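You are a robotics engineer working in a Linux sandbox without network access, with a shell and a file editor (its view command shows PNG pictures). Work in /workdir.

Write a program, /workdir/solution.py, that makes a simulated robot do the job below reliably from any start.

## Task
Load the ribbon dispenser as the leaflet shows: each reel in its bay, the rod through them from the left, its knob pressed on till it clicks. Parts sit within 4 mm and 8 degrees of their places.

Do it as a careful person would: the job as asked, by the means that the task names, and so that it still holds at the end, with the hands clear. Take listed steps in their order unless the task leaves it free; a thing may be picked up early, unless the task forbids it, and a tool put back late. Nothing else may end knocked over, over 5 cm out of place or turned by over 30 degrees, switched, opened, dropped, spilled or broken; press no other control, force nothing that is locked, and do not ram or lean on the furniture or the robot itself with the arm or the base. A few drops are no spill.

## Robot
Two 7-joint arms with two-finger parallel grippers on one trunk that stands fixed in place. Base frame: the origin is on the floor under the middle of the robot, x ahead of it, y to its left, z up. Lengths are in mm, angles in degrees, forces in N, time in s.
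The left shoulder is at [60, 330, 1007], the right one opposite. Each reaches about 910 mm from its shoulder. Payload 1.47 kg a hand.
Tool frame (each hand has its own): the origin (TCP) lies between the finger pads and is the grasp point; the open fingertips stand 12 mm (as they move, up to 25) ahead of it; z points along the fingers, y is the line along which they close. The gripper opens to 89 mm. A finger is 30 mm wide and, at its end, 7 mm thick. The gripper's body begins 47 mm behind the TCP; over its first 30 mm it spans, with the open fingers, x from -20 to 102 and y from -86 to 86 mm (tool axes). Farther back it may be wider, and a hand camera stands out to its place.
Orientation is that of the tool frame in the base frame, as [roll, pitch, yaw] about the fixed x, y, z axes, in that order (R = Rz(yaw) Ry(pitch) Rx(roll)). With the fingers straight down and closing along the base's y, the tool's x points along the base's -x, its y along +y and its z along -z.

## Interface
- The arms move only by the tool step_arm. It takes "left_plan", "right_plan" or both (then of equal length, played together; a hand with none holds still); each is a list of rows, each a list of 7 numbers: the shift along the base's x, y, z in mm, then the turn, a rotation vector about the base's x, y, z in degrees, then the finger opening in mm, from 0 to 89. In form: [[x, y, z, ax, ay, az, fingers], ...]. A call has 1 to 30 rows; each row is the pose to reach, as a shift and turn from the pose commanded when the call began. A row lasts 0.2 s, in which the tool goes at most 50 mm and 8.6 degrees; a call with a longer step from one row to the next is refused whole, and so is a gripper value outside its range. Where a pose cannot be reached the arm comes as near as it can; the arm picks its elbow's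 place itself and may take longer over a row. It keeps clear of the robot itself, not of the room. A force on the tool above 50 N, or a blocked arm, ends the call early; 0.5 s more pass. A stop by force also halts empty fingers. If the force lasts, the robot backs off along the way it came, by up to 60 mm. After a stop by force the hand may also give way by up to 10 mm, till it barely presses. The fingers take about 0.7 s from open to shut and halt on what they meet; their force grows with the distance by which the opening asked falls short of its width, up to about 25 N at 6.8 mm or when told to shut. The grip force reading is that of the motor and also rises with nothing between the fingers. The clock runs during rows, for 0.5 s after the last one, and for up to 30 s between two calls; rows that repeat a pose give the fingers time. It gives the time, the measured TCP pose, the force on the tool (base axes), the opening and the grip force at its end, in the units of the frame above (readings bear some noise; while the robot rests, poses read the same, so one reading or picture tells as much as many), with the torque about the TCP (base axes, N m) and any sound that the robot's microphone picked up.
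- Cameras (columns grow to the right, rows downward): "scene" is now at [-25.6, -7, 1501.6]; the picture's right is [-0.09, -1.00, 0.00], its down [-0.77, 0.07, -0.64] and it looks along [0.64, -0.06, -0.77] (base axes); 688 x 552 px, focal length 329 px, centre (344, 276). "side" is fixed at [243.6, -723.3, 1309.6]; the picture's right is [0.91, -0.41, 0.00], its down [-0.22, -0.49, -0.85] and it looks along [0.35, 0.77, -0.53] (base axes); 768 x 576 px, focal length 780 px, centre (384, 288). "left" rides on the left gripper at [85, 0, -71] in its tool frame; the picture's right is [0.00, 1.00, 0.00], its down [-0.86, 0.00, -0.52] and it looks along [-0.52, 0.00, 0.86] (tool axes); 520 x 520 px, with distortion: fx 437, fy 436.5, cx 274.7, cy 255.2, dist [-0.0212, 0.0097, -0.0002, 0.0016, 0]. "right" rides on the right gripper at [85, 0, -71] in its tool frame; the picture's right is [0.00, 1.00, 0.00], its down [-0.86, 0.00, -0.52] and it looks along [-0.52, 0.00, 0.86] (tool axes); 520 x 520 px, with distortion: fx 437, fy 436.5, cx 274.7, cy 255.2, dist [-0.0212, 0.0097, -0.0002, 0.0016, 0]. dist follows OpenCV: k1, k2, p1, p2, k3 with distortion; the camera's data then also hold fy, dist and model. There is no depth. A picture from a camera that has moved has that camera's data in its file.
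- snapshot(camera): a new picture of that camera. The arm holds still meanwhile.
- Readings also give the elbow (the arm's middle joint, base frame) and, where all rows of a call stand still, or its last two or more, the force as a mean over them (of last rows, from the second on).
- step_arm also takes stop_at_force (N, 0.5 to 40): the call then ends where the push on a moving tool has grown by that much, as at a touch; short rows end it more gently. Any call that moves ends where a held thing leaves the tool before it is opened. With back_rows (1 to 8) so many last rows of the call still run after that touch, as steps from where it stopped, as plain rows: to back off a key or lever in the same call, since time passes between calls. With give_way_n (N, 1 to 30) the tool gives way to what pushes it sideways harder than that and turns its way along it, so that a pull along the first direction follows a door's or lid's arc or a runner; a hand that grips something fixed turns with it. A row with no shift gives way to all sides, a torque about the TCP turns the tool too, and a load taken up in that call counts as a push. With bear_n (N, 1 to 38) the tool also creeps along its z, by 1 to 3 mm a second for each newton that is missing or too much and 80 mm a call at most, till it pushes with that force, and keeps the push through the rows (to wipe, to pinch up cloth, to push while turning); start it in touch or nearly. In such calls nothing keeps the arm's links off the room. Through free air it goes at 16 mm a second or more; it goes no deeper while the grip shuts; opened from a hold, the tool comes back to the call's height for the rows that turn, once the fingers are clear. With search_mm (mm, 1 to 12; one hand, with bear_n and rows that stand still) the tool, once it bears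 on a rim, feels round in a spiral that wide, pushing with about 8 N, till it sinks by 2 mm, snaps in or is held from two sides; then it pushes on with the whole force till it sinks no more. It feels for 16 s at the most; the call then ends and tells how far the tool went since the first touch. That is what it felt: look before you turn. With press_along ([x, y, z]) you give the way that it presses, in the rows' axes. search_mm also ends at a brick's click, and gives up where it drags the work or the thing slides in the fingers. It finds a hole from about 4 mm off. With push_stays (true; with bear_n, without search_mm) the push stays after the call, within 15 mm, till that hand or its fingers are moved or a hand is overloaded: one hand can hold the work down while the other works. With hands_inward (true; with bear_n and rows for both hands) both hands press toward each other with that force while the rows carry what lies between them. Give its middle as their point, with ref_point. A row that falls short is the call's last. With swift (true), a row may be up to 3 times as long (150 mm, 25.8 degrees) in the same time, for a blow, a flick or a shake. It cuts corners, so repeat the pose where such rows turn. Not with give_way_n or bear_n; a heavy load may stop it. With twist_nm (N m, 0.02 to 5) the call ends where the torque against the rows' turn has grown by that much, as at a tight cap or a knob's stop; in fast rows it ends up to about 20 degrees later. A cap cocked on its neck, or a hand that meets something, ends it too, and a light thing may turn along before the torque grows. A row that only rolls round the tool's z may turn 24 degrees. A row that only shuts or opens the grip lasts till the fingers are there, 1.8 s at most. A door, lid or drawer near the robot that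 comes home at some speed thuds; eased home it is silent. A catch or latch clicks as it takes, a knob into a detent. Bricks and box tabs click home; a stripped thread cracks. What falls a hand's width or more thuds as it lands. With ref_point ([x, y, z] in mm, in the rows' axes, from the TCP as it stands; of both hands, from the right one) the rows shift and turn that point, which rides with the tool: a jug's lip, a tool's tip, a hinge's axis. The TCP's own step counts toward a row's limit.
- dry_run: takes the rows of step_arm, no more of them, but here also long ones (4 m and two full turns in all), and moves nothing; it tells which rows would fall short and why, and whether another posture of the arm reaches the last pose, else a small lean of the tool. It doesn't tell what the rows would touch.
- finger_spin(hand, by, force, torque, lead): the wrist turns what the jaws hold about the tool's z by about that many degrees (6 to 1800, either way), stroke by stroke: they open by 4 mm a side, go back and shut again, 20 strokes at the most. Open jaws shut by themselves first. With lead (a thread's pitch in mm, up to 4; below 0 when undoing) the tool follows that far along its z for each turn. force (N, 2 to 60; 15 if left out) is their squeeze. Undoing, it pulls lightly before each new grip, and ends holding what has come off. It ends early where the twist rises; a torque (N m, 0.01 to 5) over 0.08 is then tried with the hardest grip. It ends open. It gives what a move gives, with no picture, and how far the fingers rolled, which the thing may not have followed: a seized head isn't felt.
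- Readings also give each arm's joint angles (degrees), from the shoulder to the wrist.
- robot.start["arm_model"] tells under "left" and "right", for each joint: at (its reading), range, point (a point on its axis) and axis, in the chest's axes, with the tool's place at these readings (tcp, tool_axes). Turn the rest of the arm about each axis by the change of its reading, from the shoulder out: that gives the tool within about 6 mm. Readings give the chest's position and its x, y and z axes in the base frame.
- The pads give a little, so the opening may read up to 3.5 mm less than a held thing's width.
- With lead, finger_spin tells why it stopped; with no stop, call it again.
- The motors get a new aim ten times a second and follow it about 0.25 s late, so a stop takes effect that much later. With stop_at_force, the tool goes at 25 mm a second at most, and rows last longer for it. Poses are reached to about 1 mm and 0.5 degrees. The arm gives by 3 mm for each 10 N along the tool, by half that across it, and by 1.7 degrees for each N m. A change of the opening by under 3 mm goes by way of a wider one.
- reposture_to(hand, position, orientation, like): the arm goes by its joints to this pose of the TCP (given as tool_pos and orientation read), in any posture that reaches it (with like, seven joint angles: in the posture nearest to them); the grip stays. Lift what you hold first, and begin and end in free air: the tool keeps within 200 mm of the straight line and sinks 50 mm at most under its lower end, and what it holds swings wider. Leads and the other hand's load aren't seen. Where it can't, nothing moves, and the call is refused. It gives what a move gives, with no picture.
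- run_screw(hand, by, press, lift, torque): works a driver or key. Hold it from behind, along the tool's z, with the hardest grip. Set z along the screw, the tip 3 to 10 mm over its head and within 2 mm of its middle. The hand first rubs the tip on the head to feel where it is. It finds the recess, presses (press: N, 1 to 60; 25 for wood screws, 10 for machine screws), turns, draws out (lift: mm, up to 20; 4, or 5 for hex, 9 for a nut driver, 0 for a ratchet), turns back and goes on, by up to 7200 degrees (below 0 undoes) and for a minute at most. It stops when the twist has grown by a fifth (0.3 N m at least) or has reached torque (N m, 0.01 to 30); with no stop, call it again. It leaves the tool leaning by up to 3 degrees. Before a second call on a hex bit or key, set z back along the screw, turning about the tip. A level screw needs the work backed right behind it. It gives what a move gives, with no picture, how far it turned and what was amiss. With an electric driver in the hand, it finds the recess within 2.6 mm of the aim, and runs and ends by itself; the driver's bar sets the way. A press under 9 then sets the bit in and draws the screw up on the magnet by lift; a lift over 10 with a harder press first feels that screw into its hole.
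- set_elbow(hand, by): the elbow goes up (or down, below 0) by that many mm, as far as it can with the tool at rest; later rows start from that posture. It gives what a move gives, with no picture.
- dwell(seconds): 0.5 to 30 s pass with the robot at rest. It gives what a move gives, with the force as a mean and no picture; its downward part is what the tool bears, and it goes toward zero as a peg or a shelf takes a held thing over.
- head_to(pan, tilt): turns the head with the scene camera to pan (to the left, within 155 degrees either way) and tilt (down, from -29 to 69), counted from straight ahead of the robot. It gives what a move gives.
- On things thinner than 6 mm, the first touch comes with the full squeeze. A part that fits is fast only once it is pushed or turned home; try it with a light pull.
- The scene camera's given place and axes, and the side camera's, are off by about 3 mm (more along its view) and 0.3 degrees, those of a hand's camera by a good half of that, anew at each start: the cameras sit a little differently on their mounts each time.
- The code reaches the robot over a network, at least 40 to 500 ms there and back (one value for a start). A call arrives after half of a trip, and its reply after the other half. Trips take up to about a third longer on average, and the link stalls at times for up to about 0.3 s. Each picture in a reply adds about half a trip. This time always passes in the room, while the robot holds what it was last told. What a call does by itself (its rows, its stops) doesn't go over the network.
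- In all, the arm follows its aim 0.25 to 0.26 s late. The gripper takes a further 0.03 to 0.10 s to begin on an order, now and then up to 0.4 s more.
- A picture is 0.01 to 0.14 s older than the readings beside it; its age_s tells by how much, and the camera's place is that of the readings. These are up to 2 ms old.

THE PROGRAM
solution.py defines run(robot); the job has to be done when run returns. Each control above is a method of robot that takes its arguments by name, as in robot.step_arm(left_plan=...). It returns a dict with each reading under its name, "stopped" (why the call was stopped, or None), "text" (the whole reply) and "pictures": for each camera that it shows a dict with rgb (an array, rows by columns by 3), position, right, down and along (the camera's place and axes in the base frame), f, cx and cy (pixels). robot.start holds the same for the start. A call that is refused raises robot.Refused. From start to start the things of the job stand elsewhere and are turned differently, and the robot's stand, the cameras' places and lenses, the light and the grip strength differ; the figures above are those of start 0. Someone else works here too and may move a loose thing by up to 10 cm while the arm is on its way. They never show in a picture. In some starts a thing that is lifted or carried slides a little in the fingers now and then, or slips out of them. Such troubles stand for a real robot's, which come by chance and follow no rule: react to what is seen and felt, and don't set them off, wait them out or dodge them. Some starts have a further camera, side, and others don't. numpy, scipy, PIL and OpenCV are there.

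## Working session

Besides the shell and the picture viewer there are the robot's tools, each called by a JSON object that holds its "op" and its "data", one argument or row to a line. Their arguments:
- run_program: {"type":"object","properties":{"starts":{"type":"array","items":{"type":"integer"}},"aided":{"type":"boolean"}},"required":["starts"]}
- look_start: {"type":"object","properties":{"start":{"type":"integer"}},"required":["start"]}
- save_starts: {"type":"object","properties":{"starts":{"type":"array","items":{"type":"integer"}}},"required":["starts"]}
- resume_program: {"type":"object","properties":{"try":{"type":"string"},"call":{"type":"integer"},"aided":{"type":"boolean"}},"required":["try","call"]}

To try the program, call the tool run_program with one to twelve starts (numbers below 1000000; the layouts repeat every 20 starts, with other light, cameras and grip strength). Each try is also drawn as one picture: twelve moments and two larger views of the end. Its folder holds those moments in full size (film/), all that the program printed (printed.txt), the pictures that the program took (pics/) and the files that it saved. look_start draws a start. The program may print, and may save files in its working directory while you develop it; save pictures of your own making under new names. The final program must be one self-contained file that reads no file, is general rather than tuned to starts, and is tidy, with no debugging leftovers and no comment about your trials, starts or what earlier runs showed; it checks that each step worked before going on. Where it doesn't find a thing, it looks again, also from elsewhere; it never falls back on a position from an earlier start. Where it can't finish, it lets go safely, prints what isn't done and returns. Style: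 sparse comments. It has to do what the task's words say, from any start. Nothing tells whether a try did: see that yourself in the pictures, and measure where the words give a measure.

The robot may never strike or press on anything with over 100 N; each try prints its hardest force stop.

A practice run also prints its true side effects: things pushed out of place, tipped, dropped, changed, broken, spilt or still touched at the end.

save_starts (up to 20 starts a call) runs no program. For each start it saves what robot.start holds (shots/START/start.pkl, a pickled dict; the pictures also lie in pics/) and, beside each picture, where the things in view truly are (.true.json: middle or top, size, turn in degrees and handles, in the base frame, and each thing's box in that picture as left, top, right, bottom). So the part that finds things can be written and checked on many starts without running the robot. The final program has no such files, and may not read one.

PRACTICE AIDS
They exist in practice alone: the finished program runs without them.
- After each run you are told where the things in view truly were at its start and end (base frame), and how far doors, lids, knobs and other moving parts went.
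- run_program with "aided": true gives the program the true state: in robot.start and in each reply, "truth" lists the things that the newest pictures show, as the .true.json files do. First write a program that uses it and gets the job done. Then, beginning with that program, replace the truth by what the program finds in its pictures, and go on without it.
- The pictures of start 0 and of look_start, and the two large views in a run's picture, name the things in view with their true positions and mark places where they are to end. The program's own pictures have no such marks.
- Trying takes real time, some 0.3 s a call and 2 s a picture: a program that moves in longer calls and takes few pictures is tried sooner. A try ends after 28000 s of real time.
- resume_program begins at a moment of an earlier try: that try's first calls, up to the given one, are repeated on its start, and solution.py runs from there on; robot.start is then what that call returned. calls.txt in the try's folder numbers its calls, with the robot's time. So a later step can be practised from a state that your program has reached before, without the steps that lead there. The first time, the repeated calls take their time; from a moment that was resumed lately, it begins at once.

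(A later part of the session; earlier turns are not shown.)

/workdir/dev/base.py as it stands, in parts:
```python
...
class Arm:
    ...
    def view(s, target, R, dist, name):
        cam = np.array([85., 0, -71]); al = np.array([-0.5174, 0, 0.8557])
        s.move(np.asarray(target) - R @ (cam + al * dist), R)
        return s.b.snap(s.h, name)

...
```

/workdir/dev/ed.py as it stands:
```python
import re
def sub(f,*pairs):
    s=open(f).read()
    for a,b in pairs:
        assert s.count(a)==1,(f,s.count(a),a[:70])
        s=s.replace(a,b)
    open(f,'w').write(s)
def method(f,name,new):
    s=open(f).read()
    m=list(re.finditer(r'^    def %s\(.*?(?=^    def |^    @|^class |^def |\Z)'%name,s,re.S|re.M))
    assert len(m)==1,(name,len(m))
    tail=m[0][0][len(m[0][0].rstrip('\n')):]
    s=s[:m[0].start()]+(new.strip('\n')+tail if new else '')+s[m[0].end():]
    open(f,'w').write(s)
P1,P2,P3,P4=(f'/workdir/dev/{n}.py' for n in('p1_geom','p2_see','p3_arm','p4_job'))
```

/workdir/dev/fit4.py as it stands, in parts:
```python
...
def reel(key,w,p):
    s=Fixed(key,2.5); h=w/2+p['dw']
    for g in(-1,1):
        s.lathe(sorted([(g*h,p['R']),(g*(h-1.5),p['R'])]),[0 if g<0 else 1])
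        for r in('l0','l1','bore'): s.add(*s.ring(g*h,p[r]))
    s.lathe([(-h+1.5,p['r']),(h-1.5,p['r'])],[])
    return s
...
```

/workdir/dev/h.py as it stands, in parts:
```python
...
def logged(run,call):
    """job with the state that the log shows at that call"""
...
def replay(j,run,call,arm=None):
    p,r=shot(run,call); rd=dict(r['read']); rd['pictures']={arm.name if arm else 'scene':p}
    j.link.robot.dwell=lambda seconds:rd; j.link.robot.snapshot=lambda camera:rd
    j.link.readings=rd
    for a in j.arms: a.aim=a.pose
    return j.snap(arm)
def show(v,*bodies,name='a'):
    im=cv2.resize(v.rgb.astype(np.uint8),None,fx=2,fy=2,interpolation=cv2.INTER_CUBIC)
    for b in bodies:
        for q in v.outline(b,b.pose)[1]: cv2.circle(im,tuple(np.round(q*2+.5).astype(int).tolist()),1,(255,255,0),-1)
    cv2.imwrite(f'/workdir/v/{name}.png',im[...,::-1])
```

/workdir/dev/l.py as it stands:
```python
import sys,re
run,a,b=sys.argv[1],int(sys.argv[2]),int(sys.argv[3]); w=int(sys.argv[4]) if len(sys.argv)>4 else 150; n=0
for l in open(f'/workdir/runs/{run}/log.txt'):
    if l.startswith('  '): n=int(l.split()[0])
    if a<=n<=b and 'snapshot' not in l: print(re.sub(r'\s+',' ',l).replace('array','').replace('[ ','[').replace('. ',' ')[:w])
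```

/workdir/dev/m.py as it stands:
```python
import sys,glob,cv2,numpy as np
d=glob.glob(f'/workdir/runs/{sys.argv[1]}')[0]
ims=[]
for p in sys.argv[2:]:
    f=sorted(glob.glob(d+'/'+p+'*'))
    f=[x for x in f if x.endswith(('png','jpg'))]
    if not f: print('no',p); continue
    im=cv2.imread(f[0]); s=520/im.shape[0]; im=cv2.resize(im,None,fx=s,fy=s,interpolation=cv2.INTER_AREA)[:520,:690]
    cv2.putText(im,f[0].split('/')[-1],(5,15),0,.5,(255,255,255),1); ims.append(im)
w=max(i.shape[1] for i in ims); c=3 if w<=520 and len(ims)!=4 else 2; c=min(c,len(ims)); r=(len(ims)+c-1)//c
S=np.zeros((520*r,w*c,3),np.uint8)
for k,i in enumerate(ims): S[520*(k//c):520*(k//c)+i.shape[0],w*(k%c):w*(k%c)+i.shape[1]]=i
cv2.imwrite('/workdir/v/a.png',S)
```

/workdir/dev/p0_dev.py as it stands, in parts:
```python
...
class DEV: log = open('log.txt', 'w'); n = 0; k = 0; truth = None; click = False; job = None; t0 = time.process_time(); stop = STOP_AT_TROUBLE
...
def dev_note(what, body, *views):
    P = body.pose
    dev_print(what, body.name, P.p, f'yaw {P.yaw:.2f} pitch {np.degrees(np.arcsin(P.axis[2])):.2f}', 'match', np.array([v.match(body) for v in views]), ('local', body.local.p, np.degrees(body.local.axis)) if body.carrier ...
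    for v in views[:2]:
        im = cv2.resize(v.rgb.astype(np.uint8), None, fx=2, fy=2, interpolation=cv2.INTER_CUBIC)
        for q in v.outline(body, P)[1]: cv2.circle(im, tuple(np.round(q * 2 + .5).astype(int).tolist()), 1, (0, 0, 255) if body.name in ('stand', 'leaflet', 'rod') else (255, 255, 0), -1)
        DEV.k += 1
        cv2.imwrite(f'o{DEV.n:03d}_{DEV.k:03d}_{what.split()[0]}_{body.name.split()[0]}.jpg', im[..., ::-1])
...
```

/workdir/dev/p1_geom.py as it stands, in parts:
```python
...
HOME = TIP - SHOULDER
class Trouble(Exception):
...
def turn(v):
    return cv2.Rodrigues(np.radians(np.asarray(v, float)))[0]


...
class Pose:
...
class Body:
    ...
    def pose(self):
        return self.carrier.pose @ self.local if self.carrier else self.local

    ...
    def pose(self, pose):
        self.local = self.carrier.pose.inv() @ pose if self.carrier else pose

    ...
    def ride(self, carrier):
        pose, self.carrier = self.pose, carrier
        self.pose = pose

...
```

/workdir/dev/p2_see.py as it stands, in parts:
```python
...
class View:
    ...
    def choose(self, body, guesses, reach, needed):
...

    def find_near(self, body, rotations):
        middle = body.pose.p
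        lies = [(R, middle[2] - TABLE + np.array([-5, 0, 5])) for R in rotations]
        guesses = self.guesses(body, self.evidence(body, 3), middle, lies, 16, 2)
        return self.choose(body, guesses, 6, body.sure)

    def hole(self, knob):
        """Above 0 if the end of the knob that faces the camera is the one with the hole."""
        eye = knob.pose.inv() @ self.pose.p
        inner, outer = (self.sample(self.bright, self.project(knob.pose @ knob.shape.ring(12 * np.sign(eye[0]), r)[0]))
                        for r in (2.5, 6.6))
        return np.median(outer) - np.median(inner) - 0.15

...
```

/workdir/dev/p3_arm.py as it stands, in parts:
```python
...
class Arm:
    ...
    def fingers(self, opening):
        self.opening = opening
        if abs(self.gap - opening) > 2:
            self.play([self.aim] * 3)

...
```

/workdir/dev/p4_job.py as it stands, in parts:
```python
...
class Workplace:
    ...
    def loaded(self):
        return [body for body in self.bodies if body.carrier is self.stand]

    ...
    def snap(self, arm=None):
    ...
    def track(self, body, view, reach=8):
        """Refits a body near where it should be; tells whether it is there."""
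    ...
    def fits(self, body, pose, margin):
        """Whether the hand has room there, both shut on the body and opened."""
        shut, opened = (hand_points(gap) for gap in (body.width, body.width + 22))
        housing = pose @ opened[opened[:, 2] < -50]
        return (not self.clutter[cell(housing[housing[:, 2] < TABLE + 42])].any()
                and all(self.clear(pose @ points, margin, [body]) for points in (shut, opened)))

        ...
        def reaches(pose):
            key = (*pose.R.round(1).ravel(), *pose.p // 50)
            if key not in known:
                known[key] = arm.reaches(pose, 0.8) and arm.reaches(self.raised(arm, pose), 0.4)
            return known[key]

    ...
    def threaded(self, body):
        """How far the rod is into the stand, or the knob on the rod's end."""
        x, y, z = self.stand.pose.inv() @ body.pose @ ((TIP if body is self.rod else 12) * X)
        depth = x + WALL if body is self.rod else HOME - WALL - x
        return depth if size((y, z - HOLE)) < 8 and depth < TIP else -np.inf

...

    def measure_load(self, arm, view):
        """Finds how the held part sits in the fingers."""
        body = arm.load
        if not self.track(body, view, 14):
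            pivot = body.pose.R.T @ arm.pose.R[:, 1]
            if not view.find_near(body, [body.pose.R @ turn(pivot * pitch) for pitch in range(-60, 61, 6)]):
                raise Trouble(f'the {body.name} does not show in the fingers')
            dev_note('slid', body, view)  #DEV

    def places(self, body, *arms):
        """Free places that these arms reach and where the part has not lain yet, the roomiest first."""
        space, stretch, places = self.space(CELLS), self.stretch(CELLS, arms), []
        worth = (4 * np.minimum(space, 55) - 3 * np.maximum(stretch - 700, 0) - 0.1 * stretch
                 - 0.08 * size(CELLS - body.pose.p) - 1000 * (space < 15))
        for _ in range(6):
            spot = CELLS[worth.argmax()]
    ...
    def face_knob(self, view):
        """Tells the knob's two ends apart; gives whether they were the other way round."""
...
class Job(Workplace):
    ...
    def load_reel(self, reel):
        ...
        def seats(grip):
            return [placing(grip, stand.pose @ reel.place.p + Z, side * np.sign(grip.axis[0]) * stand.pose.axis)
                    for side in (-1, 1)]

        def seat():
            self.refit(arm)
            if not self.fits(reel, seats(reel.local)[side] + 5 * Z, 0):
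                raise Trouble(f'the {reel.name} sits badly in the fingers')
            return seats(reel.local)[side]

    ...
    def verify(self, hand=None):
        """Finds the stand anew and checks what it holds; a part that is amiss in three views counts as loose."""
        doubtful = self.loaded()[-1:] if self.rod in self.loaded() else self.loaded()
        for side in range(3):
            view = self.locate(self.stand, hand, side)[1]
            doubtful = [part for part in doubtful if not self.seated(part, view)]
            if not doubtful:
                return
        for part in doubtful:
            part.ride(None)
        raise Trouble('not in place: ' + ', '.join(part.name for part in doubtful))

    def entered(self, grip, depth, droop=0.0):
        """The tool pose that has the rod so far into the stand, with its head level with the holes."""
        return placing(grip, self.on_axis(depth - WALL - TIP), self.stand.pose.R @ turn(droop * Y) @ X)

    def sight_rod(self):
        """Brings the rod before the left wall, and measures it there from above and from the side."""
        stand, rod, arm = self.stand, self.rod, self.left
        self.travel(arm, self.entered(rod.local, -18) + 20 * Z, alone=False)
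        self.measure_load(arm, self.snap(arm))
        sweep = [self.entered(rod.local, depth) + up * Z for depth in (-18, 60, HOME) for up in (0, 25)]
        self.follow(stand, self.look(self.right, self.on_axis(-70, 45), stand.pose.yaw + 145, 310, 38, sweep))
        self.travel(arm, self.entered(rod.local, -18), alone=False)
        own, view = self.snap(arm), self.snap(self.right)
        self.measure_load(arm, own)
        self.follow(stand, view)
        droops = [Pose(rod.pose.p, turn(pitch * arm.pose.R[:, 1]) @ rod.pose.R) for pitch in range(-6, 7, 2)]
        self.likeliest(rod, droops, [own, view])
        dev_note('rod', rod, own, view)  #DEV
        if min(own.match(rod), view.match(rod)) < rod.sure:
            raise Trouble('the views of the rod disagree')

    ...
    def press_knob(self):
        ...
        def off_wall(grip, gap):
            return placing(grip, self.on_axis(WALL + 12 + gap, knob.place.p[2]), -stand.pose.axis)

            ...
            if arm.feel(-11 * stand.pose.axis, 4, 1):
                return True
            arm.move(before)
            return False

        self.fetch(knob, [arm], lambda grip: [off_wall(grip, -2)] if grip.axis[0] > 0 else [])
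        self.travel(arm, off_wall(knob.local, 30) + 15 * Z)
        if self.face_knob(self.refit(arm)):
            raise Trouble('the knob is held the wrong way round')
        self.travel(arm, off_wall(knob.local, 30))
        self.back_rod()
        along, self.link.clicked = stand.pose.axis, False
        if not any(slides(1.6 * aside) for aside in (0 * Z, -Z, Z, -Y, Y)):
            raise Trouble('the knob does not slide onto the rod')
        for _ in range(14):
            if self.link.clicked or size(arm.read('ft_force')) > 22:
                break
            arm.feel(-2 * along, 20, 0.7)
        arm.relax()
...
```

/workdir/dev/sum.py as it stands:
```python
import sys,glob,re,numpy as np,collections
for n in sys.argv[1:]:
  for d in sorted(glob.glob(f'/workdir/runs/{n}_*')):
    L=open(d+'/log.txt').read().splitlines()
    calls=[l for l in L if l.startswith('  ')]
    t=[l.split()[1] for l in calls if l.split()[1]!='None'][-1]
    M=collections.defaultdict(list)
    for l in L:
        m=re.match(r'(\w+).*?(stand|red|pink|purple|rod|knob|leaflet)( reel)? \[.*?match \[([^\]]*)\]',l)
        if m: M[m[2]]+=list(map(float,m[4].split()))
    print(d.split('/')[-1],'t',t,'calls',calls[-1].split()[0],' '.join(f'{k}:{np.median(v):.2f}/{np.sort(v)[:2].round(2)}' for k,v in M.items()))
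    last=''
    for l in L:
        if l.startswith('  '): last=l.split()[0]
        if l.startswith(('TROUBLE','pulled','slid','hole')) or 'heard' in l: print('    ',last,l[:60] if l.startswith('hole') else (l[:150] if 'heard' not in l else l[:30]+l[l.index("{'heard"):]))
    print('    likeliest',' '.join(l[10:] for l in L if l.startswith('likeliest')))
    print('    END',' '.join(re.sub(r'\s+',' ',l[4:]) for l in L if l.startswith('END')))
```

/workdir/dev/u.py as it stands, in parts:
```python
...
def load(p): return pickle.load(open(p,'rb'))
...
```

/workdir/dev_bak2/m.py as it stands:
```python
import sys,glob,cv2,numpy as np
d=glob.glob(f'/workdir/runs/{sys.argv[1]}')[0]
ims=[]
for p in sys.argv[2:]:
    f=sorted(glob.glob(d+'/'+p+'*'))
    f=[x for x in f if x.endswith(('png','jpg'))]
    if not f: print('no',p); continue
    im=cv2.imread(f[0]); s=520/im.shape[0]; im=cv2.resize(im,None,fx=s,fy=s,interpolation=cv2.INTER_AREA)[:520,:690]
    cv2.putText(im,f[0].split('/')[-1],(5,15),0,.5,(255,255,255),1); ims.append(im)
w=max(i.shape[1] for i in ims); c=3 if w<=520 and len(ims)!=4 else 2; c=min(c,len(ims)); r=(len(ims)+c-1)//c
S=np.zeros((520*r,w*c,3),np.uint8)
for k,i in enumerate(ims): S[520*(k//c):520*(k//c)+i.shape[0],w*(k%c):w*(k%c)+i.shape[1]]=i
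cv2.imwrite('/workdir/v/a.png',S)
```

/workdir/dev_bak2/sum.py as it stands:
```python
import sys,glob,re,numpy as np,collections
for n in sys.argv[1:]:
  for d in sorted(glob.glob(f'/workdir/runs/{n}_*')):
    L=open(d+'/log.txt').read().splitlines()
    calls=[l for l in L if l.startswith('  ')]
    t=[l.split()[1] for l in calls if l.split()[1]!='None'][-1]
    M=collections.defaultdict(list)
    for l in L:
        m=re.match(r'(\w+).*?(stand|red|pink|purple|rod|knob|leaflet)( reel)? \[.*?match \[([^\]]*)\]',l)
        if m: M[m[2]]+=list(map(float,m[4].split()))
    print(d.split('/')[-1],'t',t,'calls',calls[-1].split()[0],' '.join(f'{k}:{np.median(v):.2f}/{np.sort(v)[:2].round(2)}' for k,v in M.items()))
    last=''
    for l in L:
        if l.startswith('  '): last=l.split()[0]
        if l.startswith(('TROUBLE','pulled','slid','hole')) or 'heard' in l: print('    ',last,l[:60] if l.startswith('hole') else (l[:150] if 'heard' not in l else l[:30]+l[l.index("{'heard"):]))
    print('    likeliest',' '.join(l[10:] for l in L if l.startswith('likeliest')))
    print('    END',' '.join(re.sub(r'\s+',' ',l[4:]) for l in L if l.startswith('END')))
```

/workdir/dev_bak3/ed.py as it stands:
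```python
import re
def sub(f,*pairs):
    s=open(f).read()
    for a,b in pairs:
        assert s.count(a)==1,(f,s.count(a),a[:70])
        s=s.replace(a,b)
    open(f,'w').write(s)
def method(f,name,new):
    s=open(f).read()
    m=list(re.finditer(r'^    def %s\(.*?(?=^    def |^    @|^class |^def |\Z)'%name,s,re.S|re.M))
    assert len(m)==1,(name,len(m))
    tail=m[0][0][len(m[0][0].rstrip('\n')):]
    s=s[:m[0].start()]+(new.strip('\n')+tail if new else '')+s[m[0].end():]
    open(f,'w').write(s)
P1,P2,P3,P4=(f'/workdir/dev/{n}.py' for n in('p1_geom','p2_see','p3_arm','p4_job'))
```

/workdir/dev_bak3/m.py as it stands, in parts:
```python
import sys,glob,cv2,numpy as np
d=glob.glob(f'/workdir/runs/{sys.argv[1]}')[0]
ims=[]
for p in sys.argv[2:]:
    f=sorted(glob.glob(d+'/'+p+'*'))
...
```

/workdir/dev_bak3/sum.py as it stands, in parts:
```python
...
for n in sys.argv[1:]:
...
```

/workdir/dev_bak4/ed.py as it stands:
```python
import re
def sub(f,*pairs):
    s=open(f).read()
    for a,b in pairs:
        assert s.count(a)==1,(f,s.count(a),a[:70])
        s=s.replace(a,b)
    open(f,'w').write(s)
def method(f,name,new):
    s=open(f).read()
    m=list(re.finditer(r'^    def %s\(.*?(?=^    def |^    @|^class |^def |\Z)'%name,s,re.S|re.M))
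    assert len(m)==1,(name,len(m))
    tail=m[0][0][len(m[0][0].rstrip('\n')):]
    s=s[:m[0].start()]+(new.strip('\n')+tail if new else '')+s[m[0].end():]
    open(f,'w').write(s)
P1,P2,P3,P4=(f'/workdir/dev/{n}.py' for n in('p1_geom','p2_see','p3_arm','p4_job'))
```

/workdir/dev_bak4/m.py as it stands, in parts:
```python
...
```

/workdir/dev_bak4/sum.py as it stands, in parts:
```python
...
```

{"op": "run_program", "data": {
  "starts": [1059,1054,1046,1044,79,63],
  "aided": false
}}

```text
start 1059: the program ran to its end; ended at 693 s after 322 calls; force stops 0; side effects: none; picture: runs/019_start1059/film.png
truly, at the start (base frame, mm): ribbon dispenser stand middle [699.0, -42.0, 774.0], turned -136.0 degrees; satin ribbon reel middle [750.0, -219.0, 777.0], turned -180.0 degrees; satin ribbon reel middle [681.0, -220.0, 777.0], turned -180.0 degrees; satin ribbon reel middle [807.0, -219.0, 777.0], turned -180.0 degrees; dispenser rod middle [730.0, 205.0, 766.0], turned -70.0 degrees; rod knob middle [772.0, 149.0, 764.0], turned 74.0 degrees; rod rest middle [756.0, 195.0, 753.0], turned -103.0 degrees
truly, at the end (base frame, mm): ribbon dispenser stand middle [682.0, 0.0, 774.0], turned -90.0 degrees; satin ribbon reel middle [682.0, 34.0, 789.0], turned -180.0 degrees; satin ribbon reel middle [682.0, 4.0, 789.0], turned -180.0 degrees; satin ribbon reel middle [683.0, -31.0, 789.0], turned -180.0 degrees; dispenser rod middle [682.0, 3.0, 791.0], turned -180.0 degrees; rod knob middle [683.0, -68.0, 791.0], turned 0.0 degrees; letter peg middle [570.0, 530.0, 767.0], turned -90.0 degrees; letter peg middle [625.0, 530.0, 767.0], turned -90.0 degrees; letter rack middle [625.0, 530.0, 750.0], turned -90.0 degrees; letter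 peg middle [680.0, 530.0, 767.0], turned -90.0 degrees
The dispenser is loaded.

start 1054: the program ran to its end; ended at 676 s after 335 calls; force stops 0; side effects: none; picture: runs/019_start1054/film.png
truly, at the start (base frame, mm): ribbon dispenser stand middle [600.0, -90.0, 774.0], turned 111.0 degrees; satin ribbon reel middle [628.0, -339.0, 777.0], turned -173.0 degrees; satin ribbon reel middle [560.0, -348.0, 777.0], turned -173.0 degrees; satin ribbon reel middle [685.0, -332.0, 777.0], turned -173.0 degrees; dispenser rod middle [613.0, 206.0, 766.0], turned -73.0 degrees; rod knob middle [653.0, 149.0, 764.0], turned 72.0 degrees; rod rest middle [639.0, 195.0, 753.0], turned -105.0 degrees; letter peg middle [470.0, 430.0, 767.0], turned -90.0 degrees; letter peg middle [525.0, 430.0, 767.0], turned -90.0 degrees
truly, at the end (base frame, mm): ribbon dispenser stand middle [602.0, -33.0, 774.0], turned -90.0 degrees; satin ribbon reel middle [602.0, 0.0, 789.0], turned 0.0 degrees; satin ribbon reel middle [602.0, -30.0, 789.0], turned 0.0 degrees; satin ribbon reel middle [602.0, -64.0, 789.0], turned 180.0 degrees; dispenser rod middle [602.0, -30.0, 791.0], turned 0.0 degrees; rod knob middle [602.0, -101.0, 791.0], turned 0.0 degrees; letter peg middle [470.0, 430.0, 767.0], turned -90.0 degrees; letter peg middle [525.0, 430.0, 767.0], turned -90.0 degrees; letter rack middle [525.0, 430.0, 750.0], turned -90.0 degrees; letter peg middle [580.0, 430.0, 767.0], turned -90.0 degrees; peg holder middle [525.0, 615.0, 758.0], turned -90.0 degrees; spool cradle middle [616.0, -341.0, 752.0], turned 7.0 degrees; stamp handle middle [625.0, 615.0, 790.0], turned -90.0 degrees; handle rest middle [625.0, 615.0, 749.0], turned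 -90.0 degrees
While loading the purple reel: the purple reel slipped out of the fingers.
The dispenser is loaded.

start 1046: the program ran to its end; ended at 1587 s after 633 calls; force stops 0; side effects: none; picture: runs/019_start1046/film.png
truly, at the start (base frame, mm): ribbon dispenser stand middle [639.0, -53.0, 774.0], turned 54.0 degrees; satin ribbon reel middle [636.0, -210.0, 777.0], turned -169.0 degrees; satin ribbon reel middle [569.0, -224.0, 777.0], turned -169.0 degrees; satin ribbon reel middle [692.0, -199.0, 777.0], turned -169.0 degrees; dispenser rod middle [601.0, 211.0, 766.0], turned -73.0 degrees; rod knob middle [641.0, 153.0, 764.0], turned 72.0 degrees; spool cradle middle [625.0, -213.0, 752.0], turned 11.0 degrees; rod rest middle [627.0, 200.0, 753.0], turned -106.0 degrees; letter peg middle [470.0, 430.0, 767.0], turned -90.0 degrees; letter peg middle [525.0, 430.0, 767.0], turned -90.0 degrees; letter rack middle [525.0, 430.0, 750.0], turned -90.0 degrees; letter peg middle [580.0, 430.0, 767.0], turned -90.0 degrees
truly, at the end (base frame, mm): ribbon dispenser stand middle [606.0, -8.0, 774.0], turned -87.0 degrees; satin ribbon reel middle [604.0, 26.0, 794.0], turned -39.0 degrees; satin ribbon reel middle [604.0, -7.0, 796.0], turned 53.0 degrees; satin ribbon reel middle [608.0, -39.0, 789.0], turned -177.0 degrees; dispenser rod middle [603.0, 69.0, 787.0], turned -51.0 degrees; rod knob middle [641.0, 153.0, 764.0], turned -18.0 degrees; letter peg middle [470.0, 430.0, 767.0], turned -90.0 degrees; letter peg middle [525.0, 430.0, 767.0], turned -90.0 degrees; letter rack middle [525.0, 430.0, 750.0], turned -90.0 degrees; letter peg middle [580.0, 430.0, 767.0], turned -90.0 degrees; peg holder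 middle [525.0, 615.0, 758.0], turned -90.0 degrees; stamp handle middle [625.0, 615.0, 790.0], turned -90.0 degrees; handle rest middle [625.0, 615.0, 749.0], turned -90.0 degrees; spool cradle middle [625.0, -213.0, 752.0], turned 11.0 degrees
While setting the stand: the views of the stand disagree.
While threading the rod: the rod slipped out of the fingers.
While threading the rod: not in place: red reel, pink reel.
While loading the red reel: the red reel holds fast.
While loading the pink reel: not in place: red reel.
While loading the red reel: the red reel holds fast.
While loading the pink reel: not in place: red reel.
While loading the red reel: the red reel holds fast.
While loading the pink reel: not in place: red reel.
While loading the red reel: the red reel holds fast.
While loading the pink reel: not in place: red reel.
While loading the red reel: the red reel holds fast.
While loading the pink reel: not in place: red reel.
While loading the red reel: the red reel holds fast.
While loading the pink reel: not in place: red reel.
While loading the red reel: the red reel holds fast.
While loading the pink reel: not in place: red reel.
While loading the red reel: the red reel holds fast.
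While loading the pink reel: not in place: red reel.
While loading the red reel: the red reel holds fast.
While loading the pink reel: not in place: red reel.
While loading the red reel: the red reel holds fast.
Stopped, since the red reel holds fast. Not done: loading the pink reel, threading the rod, pressing the knob on

start 1044: the program ran to its end; ended at 955 s after 449 calls; force stops 0; side effects: none; picture: runs/019_start1044/film.png
truly, at the start (base frame, mm): ribbon dispenser stand middle [637.0, -80.0, 774.0], turned -31.0 degrees; satin ribbon reel middle [632.0, -266.0, 777.0], turned 176.0 degrees; satin ribbon reel middle [563.0, -261.0, 777.0], turned 176.0 degrees; satin ribbon reel middle [689.0, -269.0, 777.0], turned 176.0 degrees; dispenser rod middle [622.0, 261.0, 766.0], turned -67.0 degrees; rod knob middle [668.0, 208.0, 764.0], turned 77.0 degrees; peg holder middle [525.0, 665.0, 758.0], turned -90.0 degrees; stamp handle middle [625.0, 665.0, 790.0], turned -90.0 degrees; letter peg middle [470.0, 480.0, 767.0], turned -90.0 degrees; letter peg middle [470.0, 850.0, 767.0], turned -90.0 degrees; letter peg middle [525.0, 480.0, 767.0], turned -90.0 degrees; handle rest middle [625.0, 665.0, 749.0], turned -90.0 degrees; letter peg middle [525.0, 850.0, 767.0], turned -90.0 degrees; letter rack middle [525.0, 480.0, 750.0], turned -90.0 degrees; letter peg middle [580.0, 480.0, 767.0], turned -90.0 degrees; letter rack middle [525.0, 850.0, 750.0], turned -90.0 degrees
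truly, at the end (base frame, mm): ribbon dispenser stand middle [622.0, 7.0, 774.0], turned -90.0 degrees; satin ribbon reel middle [623.0, 42.0, 789.0], turned 0.0 degrees; satin ribbon reel middle [622.0, 11.0, 789.0], turned 0.0 degrees; satin ribbon reel middle [622.0, -23.0, 789.0], turned 0.0 degrees; dispenser rod middle [623.0, 11.0, 791.0], turned 0.0 degrees; rod knob middle [622.0, -60.0, 791.0], turned 180.0 degrees; letter peg middle [470.0, 480.0, 767.0], turned -90.0 degrees; letter peg middle [525.0, 480.0, 767.0], turned -90.0 degrees; letter rack middle [525.0, 480.0, 750.0], turned -90.0 degrees; letter peg middle [580.0, 480.0, 767.0], turned -90.0 degrees; peg holder middle [525.0, 665.0, 758.0], turned -90.0 degrees; spool cradle middle [620.0, -264.0, 752.0], turned -4.0 degrees; stamp handle middle [625.0, 665.0, 790.0], turned -90.0 degrees; rod rest middle [650.0, 253.0, 753.0], turned -100.0 degrees
While loading the red reel: the red reel slipped out of the fingers.
While pressing the knob on: the knob slipped out of the fingers.
While pressing the knob on: the knob is held the wrong way round.
While pressing the knob on: the knob slipped out of the fingers.
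The dispenser is loaded.

start 79: the program ran to its end; ended at 727 s after 330 calls; force stops 0; side effects: none; picture: runs/019_start79/film.png
truly, at the start (base frame, mm): ribbon dispenser stand middle [699.0, -42.0, 774.0], turned -136.0 degrees; satin ribbon reel middle [750.0, -219.0, 777.0], turned -180.0 degrees; satin ribbon reel middle [681.0, -220.0, 777.0], turned -180.0 degrees; satin ribbon reel middle [807.0, -219.0, 777.0], turned -180.0 degrees; dispenser rod middle [730.0, 205.0, 766.0], turned -70.0 degrees; rod knob middle [772.0, 149.0, 764.0], turned 74.0 degrees; rod rest middle [756.0, 195.0, 753.0], turned -103.0 degrees
truly, at the end (base frame, mm): ribbon dispenser stand middle [678.0, 0.0, 774.0], turned -90.0 degrees; satin ribbon reel middle [678.0, 34.0, 789.0], turned 0.0 degrees; satin ribbon reel middle [678.0, 3.0, 789.0], turned 0.0 degrees; satin ribbon reel middle [678.0, -31.0, 789.0], turned 0.0 degrees; dispenser rod middle [678.0, 3.0, 791.0], turned 0.0 degrees; rod knob middle [678.0, -68.0, 791.0], turned 180.0 degrees; letter peg middle [570.0, 530.0, 767.0], turned -90.0 degrees; letter peg middle [625.0, 530.0, 767.0], turned -90.0 degrees; letter rack middle [625.0, 530.0, 750.0], turned -90.0 degrees; letter peg middle [680.0, 530.0, 767.0], turned -90.0 degrees
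The dispenser is loaded.

start 63: the program ran to its end; ended at 682 s after 310 calls; force stops 0; side effects: none; picture: runs/019_start63/film.png
truly, at the start (base frame, mm): ribbon dispenser stand middle [702.0, 37.0, 774.0], turned 73.0 degrees; satin ribbon reel middle [679.0, -148.0, 777.0], turned -180.0 degrees; satin ribbon reel middle [610.0, -148.0, 777.0], turned -180.0 degrees; satin ribbon reel middle [736.0, -148.0, 777.0], turned -180.0 degrees; dispenser rod middle [667.0, 273.0, 766.0], turned -35.0 degrees; rod knob middle [734.0, 252.0, 764.0], turned 110.0 degrees; letter peg middle [520.0, 530.0, 767.0], turned -90.0 degrees; rod rest middle [694.0, 281.0, 753.0], turned -68.0 degrees; letter peg middle [575.0, 530.0, 767.0], turned -90.0 degrees; letter rack middle [575.0, 530.0, 750.0], turned -90.0 degrees; letter peg middle [630.0, 530.0, 767.0], turned -90.0 degrees
truly, at the end (base frame, mm): ribbon dispenser stand middle [627.0, 3.0, 774.0], turned -90.0 degrees; satin ribbon reel middle [627.0, 36.0, 789.0], turned 0.0 degrees; satin ribbon reel middle [627.0, 6.0, 789.0], turned 0.0 degrees; satin ribbon reel middle [627.0, -29.0, 789.0], turned 0.0 degrees; dispenser rod middle [627.0, 6.0, 791.0], turned 0.0 degrees; rod knob middle [627.0, -66.0, 791.0], turned -180.0 degrees; letter peg middle [520.0, 530.0, 767.0], turned -90.0 degrees; letter peg middle [575.0, 530.0, 767.0], turned -90.0 degrees; letter rack middle [575.0, 530.0, 750.0], turned -90.0 degrees; letter peg middle [630.0, 530.0, 767.0], turned -90.0 degrees
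The dispenser is loaded.
```

```bash
cd /workdir && python dev/sum.py 019 | grep -A5 "start1046" | cut -c1-100; n=$(grep -n "rod slipped" runs/019_start1046/log.txt | cut -d: -f1); sed -n "$((n-16)),$((n+32))p" runs/019_start1046/log.txt | grep -v snapshot | sed 's/  */ /g; s/array//g' | cut -c1-170
```

```text
019_start1046 t 1587.2 calls 633 leaflet:0.75/[0.75] stand:0.49/[0.07 0.11] red:0.66/[0.53 0.53] pin
     47 TROUBLE the views of the stand disagree
     255 TROUBLE the rod slipped out of the fingers
     270 TROUBLE not in place: red reel, pink reel
     294 TROUBLE the red reel holds fast
     307 TROUBLE not in place: red reel
likeliest [2.13 1.54 1.31]
track stand [606.22 -15.92 740. ] yaw -90.26 pitch -0.00 match [0.58] 
pushed 8 8.9 [ 0.31 -0.21 -0.22] [ 0.01 -0.04 0.01]
 246 559.0 left n5 [ -0. -10.1 -0. 0. 0. 0. 0. ] 9 -> [606.4, 162.3, 817.3] F [0.1, -0.4, -0.4] gap 21.2 J [ 8 102 -69] 
likeliest [1.95 1.91 1.3 ]
track stand [606.21 -15.93 740. ] yaw -90.27 pitch -0.00 match [0.58] 
pushed 19 18.7 [-0.28 0.12 0.03] [-0.06 0.01 -0.01]
 249 564.2 left n10 [ -0.1 -23.3 -0. 0. 0. 0. 0. ] 9 -> [605.4, 138.2, 816.5] F [0.4, 0.7, 1.2] gap 20.8 J [ 8 101 -66] 
likeliest [1.97 1.8 1.23]
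track stand [606.2 -15.96 740. ] yaw -90.26 pitch -0.00 match [0.58] 
pushed 42 43.5 [0.77 0.32 0.07] [-0.01 0. 0.08]
 252 568.0 left n2 [ 0.6 0.1 0.4 -0.2 0. -0.2 0. ] -> [606.7, 137.6, 817.4] F [-0.2, -0.2, -1.3] gap 20.8 J [ 9 100 -67] 
 253 569.5 left n15 [ -0.2 -36.6 -0. 0. 0. 0. 0. ] 9 -> [607.2, 132.2, 818.1] F [-0.3, 0.5, 0.3] gap 0.0 J [ 9 100 -66] stopped in row 4 (left hand): the held thing left 
 255 572.6 left n3 [ 0. 0. 0. 0. 0. 0. 42.] -> [607.1, 132.0, 818.2] F [0.08, 0.05, -0.13] gap 42.0 J [ 9 100 -66] 
TROUBLE the rod slipped out of the fingers
 256 573.9 left n3 [-0.1 -0.2 0.1 0. 0. 0. 42. ] -> [607.1, 132.0, 818.2] F [-0.08, -0.05, 0.03] gap 42.0 J [ 9 100 -66] 
 257 575.3 right n3 [ 0.7 0.1 0.2 0.1 0.1 -0. 89. ] -> [514.7, -80.0, 914.1] F [0.02, 0.08, 0.52] gap 88.9 J [ 30 135 117] 
 258 576.9 left n4 [ 0. 0. 40.1 0. 0. 0. 42. ] -> [607.7, 130.9, 858.2] F [-0.29, -0.31, -0.13] gap 41.5 J [ 9 98 -67] 
 259 581.5 left n18 [-257.4 298.6 171.8 0. -0.1 20. 42. ] -> [348.3, 429.5, 1029.5] F [-0.03, -0.18, 0.18] gap 41.5 J [ -9 137 -84] 
 260 588.3 right n30 [ 40.7 53.4 -13.7 -18.3 -15.3 148.2 89. ] -> [556.0, -27.1, 900.9] F [0.5, -0.4, 0.4] gap 88.9 J [35 74 18] 
 261 594.3 right n26 [ 28.7 37.7 -9.6 14. -3.1 105.1 89. ] -> [585.2, 11.5, 890.9] F [-0.41, 0.08, -0.07] gap 88.9 J [ 52 80 -76] 
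track stand [606.76 -15.77 740. ] yaw -90.24 pitch 0.00 match [0.49] 
track red reel [606.71 19.26 794.31] yaw -90.31 pitch 2.34 match [0.66] ('local', ([-35.03, -0.2 , 54.31]), ([57.25, -0.06, 2.34])) 
verify 2.3 red reel [606.71 19.26 794.31] yaw -90.31 pitch 2.34 match [0.66] ('local', ([-35.03, -0.2 , 54.31]), ([57.25, -0.06, 2.34])) 
track pink reel [606.68 -15.26 792.39] yaw -89.98 pitch 2.46 match [0.4] ('local', ([-0.51, -0.08, 52.39]), ([57.24, 0.26, 2.46])) 
verify 0.0 pink reel [606.77 -11.77 789.5 ] yaw -90.24 pitch 0.00 match [0.24] ('local', ([-4. , 0. , 49.5]), ([57.3, 0. , 0. ])) 
track purple reel [606.55 -47.3 788.76] yaw -89.33 pitch -0.04 match [0.66] ('local', ([31.54, -0.07, 48.76]), ([57.29, 0.91, -0.04])) 
verify 0.9 purple reel [606.55 -47.3 788.76] yaw -89.33 pitch -0.04 match [0.66] ('local', ([31.54, -0.07, 48.76]), ([57.29, 0.91, -0.04])) 
 264 603.1 right n18 [ 45.2 0.3 -0. -0. 0. -80. 89. ] -> [629.1, 10.6, 891.0] F [-0.29, 0.2, 0.13] gap 88.9 J [36 64 -6] 
track stand [606.53 -15.92 740. ] yaw -90.01 pitch -0.00 match [0.47] 
track red reel [607.08 18.82 794.37] yaw -90.15 pitch 2.30 match [0.68] ('local', ([-34.74, 0.55, 54.37]), ([57.25, -0.14, 2.3 ])) 
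verify 2.3 red reel [607.08 18.82 794.37] yaw -90.15 pitch 2.30 match [0.68] ('local', ([-34.74, 0.55, 54.37]), ([57.25, -0.14, 2.3 ])) 
track pink reel [601.85 -12.79 783.48] yaw -88.22 pitch 5.38 match [0.33] ('local', ([-3.13, -4.68, 43.48]), ([57.02, 1.78, 5.37])) 
verify 0.0 pink reel [606.53 -11.92 789.5 ] yaw -90.01 pitch -0.00 match [0.22] ('local', ([-4. , 0. , 49.5]), ([57.3, 0. , 0. ])) 
 267 614.0 right n30 [ -38.5 -55.4 -0.1 0. 0. -162.8 89. ] -> [590.7, -44.5, 891.6] F [0.1, 0.3, -0.1] gap 88.9 J [ 11 91 145] 
 268 615.8 right n5 [-1.7 -2.4 -0. 0. -0. -7.2 89. ] -> [588.2, -45.9, 891.2] F [-0.46, 0.27, 0.1] gap 88.9 J [ 10 92 151] 
track stand [606.31 -15.8 740. ] yaw -90.22 pitch 0.00 match [0.52] 
track red reel [606.22 18.41 794.11] yaw -90.32 pitch 2.56 match [0.69] ('local', ([-34.21, -0.22, 54.11]), ([57.24, -0.1 , 2.56])) 
verify 2.6 red reel [606.22 18.41 794.11] yaw -90.32 pitch 2.56 match [0.69] ('local', ([-34.21, -0.22, 54.11]), ([57.24, -0.1 , 2.56])) 
track pink reel [605.49 -14.09 796.22] yaw -90.06 pitch -6.72 match [0.72] ('local', ([-1.71, -0.83, 56.22]), ([56.9 , 0.16, -6.7 ])) 
verify 6.7 pink reel [605.49 -14.09 796.22] yaw -90.06 pitch -6.72 match [0.72] ('local', ([-1.71, -0.83, 56.22]), ([56.9 , 0.16, -6.7 ])) 
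TROUBLE not in place: red reel, pink reel
 271 621.1 left n3 [-0.8 -0.1 -0.3 -0. 0. -0. 42. ] -> [347.2, 429.6, 1029.5] F [-0.03, -0.1, -0.14] gap 41.9 J [ -9 138 -84] 
 272 622.5 right n3 [-0.4 0.4 0.1 0.1 0. 0.1 89. ] -> [588.2, -45.9, 891.1] F [-0.13, -0.04, -0.23] gap 88.9 J [ 10 92 151] 
```

```bash
cd /workdir && python dev/m.py 019_start1046 'o263_*stand' 'o266_*stand' 'o270_*stand' 'o251_*stand'
```

```text
(no output)
```

View /workdir/v/a.png

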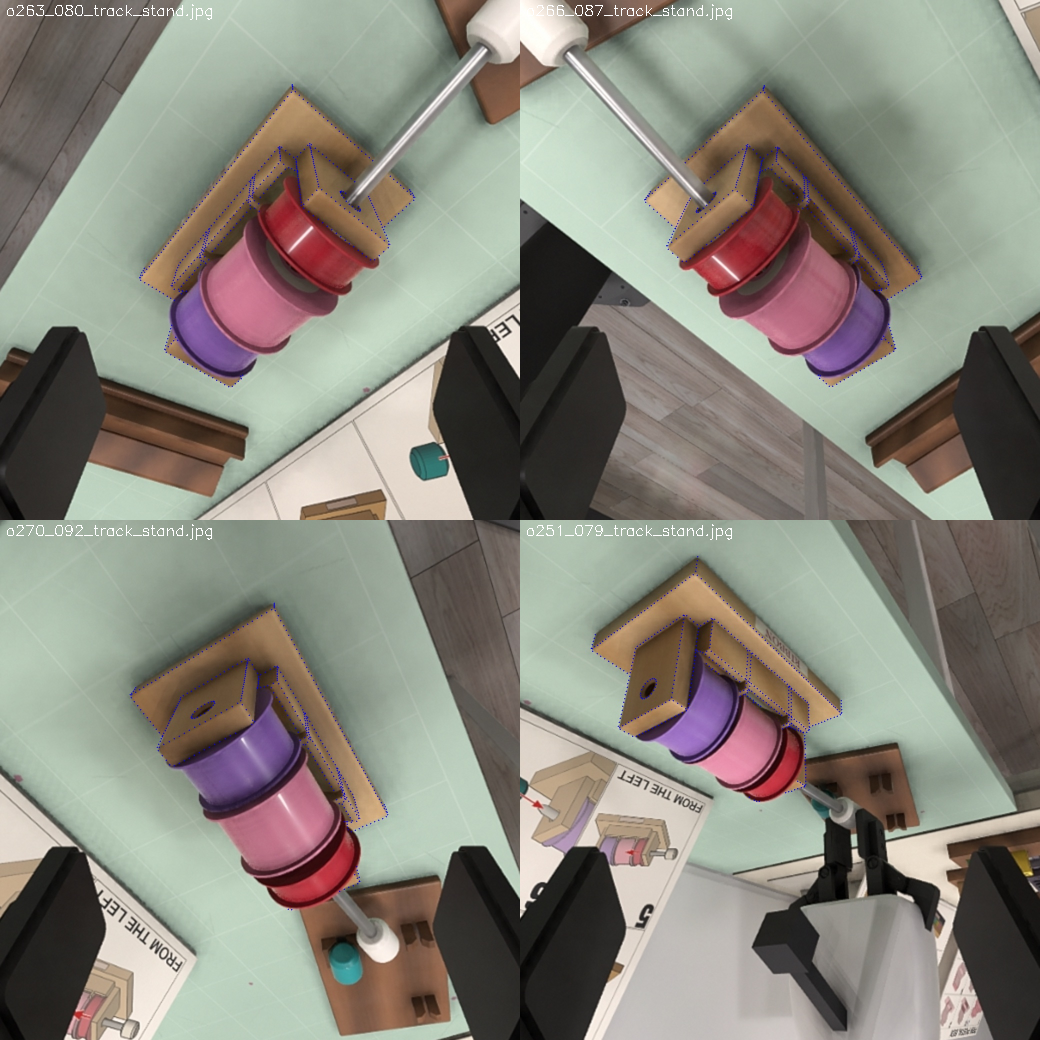

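```bash
cd /workdir/dev && python - <<'E'
from ed import *
sub(P4,('''        doubtful = self.loaded()[-1:] if self.rod in self.loaded() else self.loaded()
''','''        doubtful = self.loaded()[-1:] if self.rod in self.loaded() else self.loaded()
        if self.rod.local and not self.rod.carrier and self.threaded(self.rod) > 0:
            # A rod that hangs halfway in levers the reels up till it is drawn out.
            doubtful = []
'''))
E
cd ..; python dev/l.py 019_start1044 270 449 175 | grep "knob\|TROUBLE" | sed 's/match//' | cut -c1-150 | head -40;  ls runs/019_start1044 | grep hole | tr '\n' ' '
```

```text
search knob [668.78 208 763.48] yaw 79.98 pitch -0.21  [0.64] 
track knob [668.23 208.18 764.05] yaw 79.83 pitch -0.26  [0.64] 
hole -0.15 knob [668.16 207.36 764.98] yaw 79.79 pitch -0.40  [0.63] 
track knob [668.18 207.91 764.62] yaw 80.27 pitch 0.74  [0.63] 
pick knob [668.25 207.71 764.4 ] yaw 80.33 pitch 0.34  [0.62 0.61] 
track knob [668.79 207.3 801.43] yaw 80.15 pitch -0.04  [0.69] ('local', ([-0.01, 0.3 , 20.57]), ([57.29, 0.35, -0.06])) 
track knob [561.85 138.21 749.66] yaw 21.36 pitch 2.96  [0.53] 
track knob [560.16 138.41 749.59] yaw 20.38 pitch 1.77  [0.64] 
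hole 0.45 knob [561.11 138.78 751.2 ] yaw 20.45 pitch 2.12  [0.62] 
track knob [560.54 138.84 750.2 ] yaw 20.42 pitch 2.12  [0.6] 
pick knob [561.11 138.99 751.22] yaw 20.49 pitch 2.35  [0.59 0.52] 
TROUBLE the knob slipped out of the fingers 
track knob [613.11 -84.49 803.66] yaw 88.59 pitch 3.45  [0.04] 
search knob [712.27 -211.36 749.52] yaw 94.74 pitch 0.99  [0.6] 
track knob [709.79 -209.41 750.97] yaw 95.53 pitch 0.60  [0.56] 
track knob [709.58 -213 747.37] yaw 94.35 pitch -1.00  [0.57] 
hole -0.14 knob [709.58 -209.23 751.17] yaw -84.34 pitch -0.60  [0.54] 
track knob [709.83 -209.25 750.68] yaw -84.85 pitch 2.28  [0.61] 
pick knob [709.81 -209.46 751.13] yaw -84.70 pitch 1.71  [0.6 0.54] 
track knob [622.28 -91.45 801.97] yaw 88.16 pitch 9.22  [0.4] ('local', ([8.02, 0.37, 23.18]), ([56.19, 1.71, -11.05])) 
hole -0.24 knob [622.28 -91.45 801.97] yaw -91.84 pitch -9.22  [0.4] ('local', ([8.02, 0.37, 23.18]), ([-56.19, -1.71, 11.05])) 
TROUBLE the knob is held the wrong way round 
track knob [621.56 -89.77 803.48] yaw -88.67 pitch 2.46  [0.49] ('local', ([9.65, -0.36, 21.61]), ([-57.28, 1.42, -0.56])) 
TROUBLE the knob slipped out of the fingers 
track knob [711.45 -213.06 791.2 ] yaw -88.06 pitch -2.86  [0.09] 
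search knob [652.72 -137.44 747.29] yaw 104.04 pitch 2.06  [0.52] 
track knob [653.14 -136.67 751.65] yaw 104.50 pitch 1.55  [0.54] 
track knob [653.17 -139.03 749.33] yaw 104.43 pitch -0.15  [0.53] 
hole 0.44 knob [652.96 -136.55 751.9 ] yaw 104.58 pitch 1.40  [0.51] 
track knob [652.98 -137.57 750.87] yaw 105.11 pitch 0.76  [0.53] 
pick knob [652.75 -136.48 752.54] yaw 105.08 pitch 1.30  [0.49 0.52] 
track knob [621.07 -92.15 805.31] yaw 90.12 pitch -1.21  [0.7] ('local', ([8.1 , -0.38, 18.1 ]), ([57.29, -0.52, -0.19])) 
hole 0.81 knob [621.07 -92.15 805.31] yaw 90.12 pitch -1.21  [0.7] ('local', ([8.1 , -0.38, 18.1 ]), ([57.29, -0.52, -0.19])) 
track knob [622.07 -90.38 790.65] yaw 90.03 pitch -0.01  [0.69] ('local', ([8.14, -0.38, 18.09]), ([57.29, -0.43, -0.39])) 
track knob [624.03 -63.22 788.97] yaw 89.77 pitch 0.82  [0.79] ('local', ([70.65, 1.28, 48.97]), ([-57.29, 0.25, 0.82])) 
verify 0.9 knob [624.03 -63.22 788.97] yaw 89.77 pitch 0.82  [0.79] ('local', ([70.65, 1.28, 48.97]), ([-57.29, 0.25, 0.82])) 
track knob [621.9 -63.02 789.26] yaw 89.45 pitch 0.58  [0.81] ('local', ([70.63, -0.87, 49.26]), ([-57.29, 0.64, 0.58])) 
verify 0.9 knob [621.9 -63.02 789.26] yaw 89.45 pitch 0.58  [0.81] ('local', ([70.63, -0.87, 49.26]), ([-57.29, 0.64, 0.58])) 
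END knob [70.63 -0.87 49.26] 
o304_098_hole_knob.jpg o334_105_hole_knob.jpg o363_116_hole_knob.jpg o378_122_hole_knob.jpg o404_131_hole_knob.jpg o416_137_hole_knob.jpg 
```

```bash
cd /workdir && python dev/m.py 019_start1044 o363_116 'o367_*pick' o378_122 o404_131; ls runs/019_start1044 | grep "^o36" | tr '\n' ' '
```

```text
no o367_*pick
o360_114_track_knob.jpg o363_115_track_knob.jpg o363_116_hole_knob.jpg o368_117_track_knob.jpg o368_118_pick_knob.jpg o368_119_pick_knob.jpg 
```

View /workdir/v/a.png

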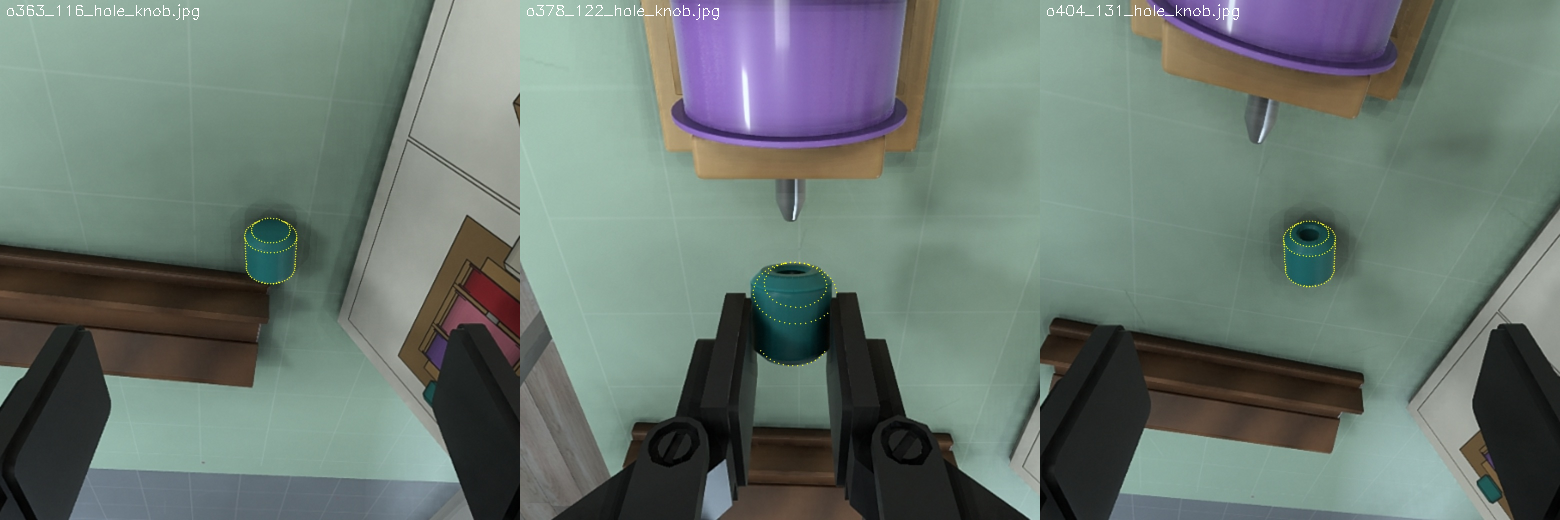

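```bash
cd /workdir/dev && python - <<'E'
from ed import *
method(P4,'measure_load','''    def measure_load(self, arm, view):
        """Finds how the held part sits in the fingers."""
        body = arm.load
        match = view.match(body) if self.track(body, view, 14) else 0
        if match < 0.57:
            pivot = body.pose.R.T @ arm.pose.R[:, 1]
            rotations = [body.pose.R @ turn(pivot * pitch) for pitch in range(-60, 61, 6)]
            if not view.find_near(body, rotations, max(body.sure, match + 0.03)) and not match:
                raise Trouble(f'the {body.name} does not show in the fingers')
            dev_note(f'slid {match:.2f}', body, view)  #DEV

    def check_grip(self, arm, pose):
        if not self.fits(arm.load, pose, 0) or not arm.reaches(pose, 0.2):
            raise Trouble(f'the {arm.load.name} sits badly in the fingers')
''')
sub(P2,("def find_near(self, body, rotations):","def find_near(self, body, rotations, needed):"),("return self.choose(body, guesses, 6, body.sure)","return self.choose(body, guesses, 6, needed)"))
sub(P4,('''            if not self.fits(reel, seats(reel.local)[side] + 5 * Z, 0):
                raise Trouble(f'the {reel.name} sits badly in the fingers')
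''','''            self.check_grip(arm, seats(reel.local)[side] + 5 * Z)
'''),
('''        self.measure_load(arm, self.snap(arm))
        sweep =''','''        self.measure_load(arm, self.snap(arm))
        self.check_grip(arm, self.entered(rod.local, HOME - 2))
        sweep ='''),
('''            raise Trouble('the knob is held the wrong way round')
''','''            raise Trouble('the knob is held the wrong way round')
        self.check_grip(arm, off_wall(knob.local, 1))
'''))
E
cat > t20.py <<'E'
from h import *
run='019_start1044'
j=logged(run,378); k=j.knob; a=j.right
v=replay(j,run,378,a); a.load=k
k.local=Pose((622.28,-91.45,801.97),turn(88.16*Z)@turn(-9.2*Y)); k.ride(a)
j.measure_load(a,v); print(k.pose.p,k.pose.axis*57.3,k.local.p,v.match(k),v.hole(k),j.face_knob(v)); show(v,k)
E
python t20.py; cd ..; grep -h "^track.*local" runs/01[789]_*/log.txt | python -c "
import sys,re,collections,numpy as np
M=collections.defaultdict(list)
for l in sys.stdin:
    m=re.match(r'track (\w+).*match \[([^\]]*)\] \(.local., array\(\[([^\]]*)\]',l); p=np.array(m[3].split(','),float)
    if abs(p[2])<35: M[m[1]].append(float(m[2]))
for k,v in M.items(): print(k,len(v),np.percentile(v,[0,2,10,50]).round(2))"
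```

```text
[621.9 -90.  802.8] [  0.4  54.  -19.1] [ 9.5  0.  22.3] 0.6627154736780012 0.43753466 False
red 65 [0.55 0.57 0.58 0.63]
pink 54 [0.24 0.54 0.56 0.63]
purple 59 [0.44 0.48 0.57 0.63]
rod 52 [0.49 0.51 0.6  0.66]
knob 85 [0.4  0.54 0.61 0.68]
```

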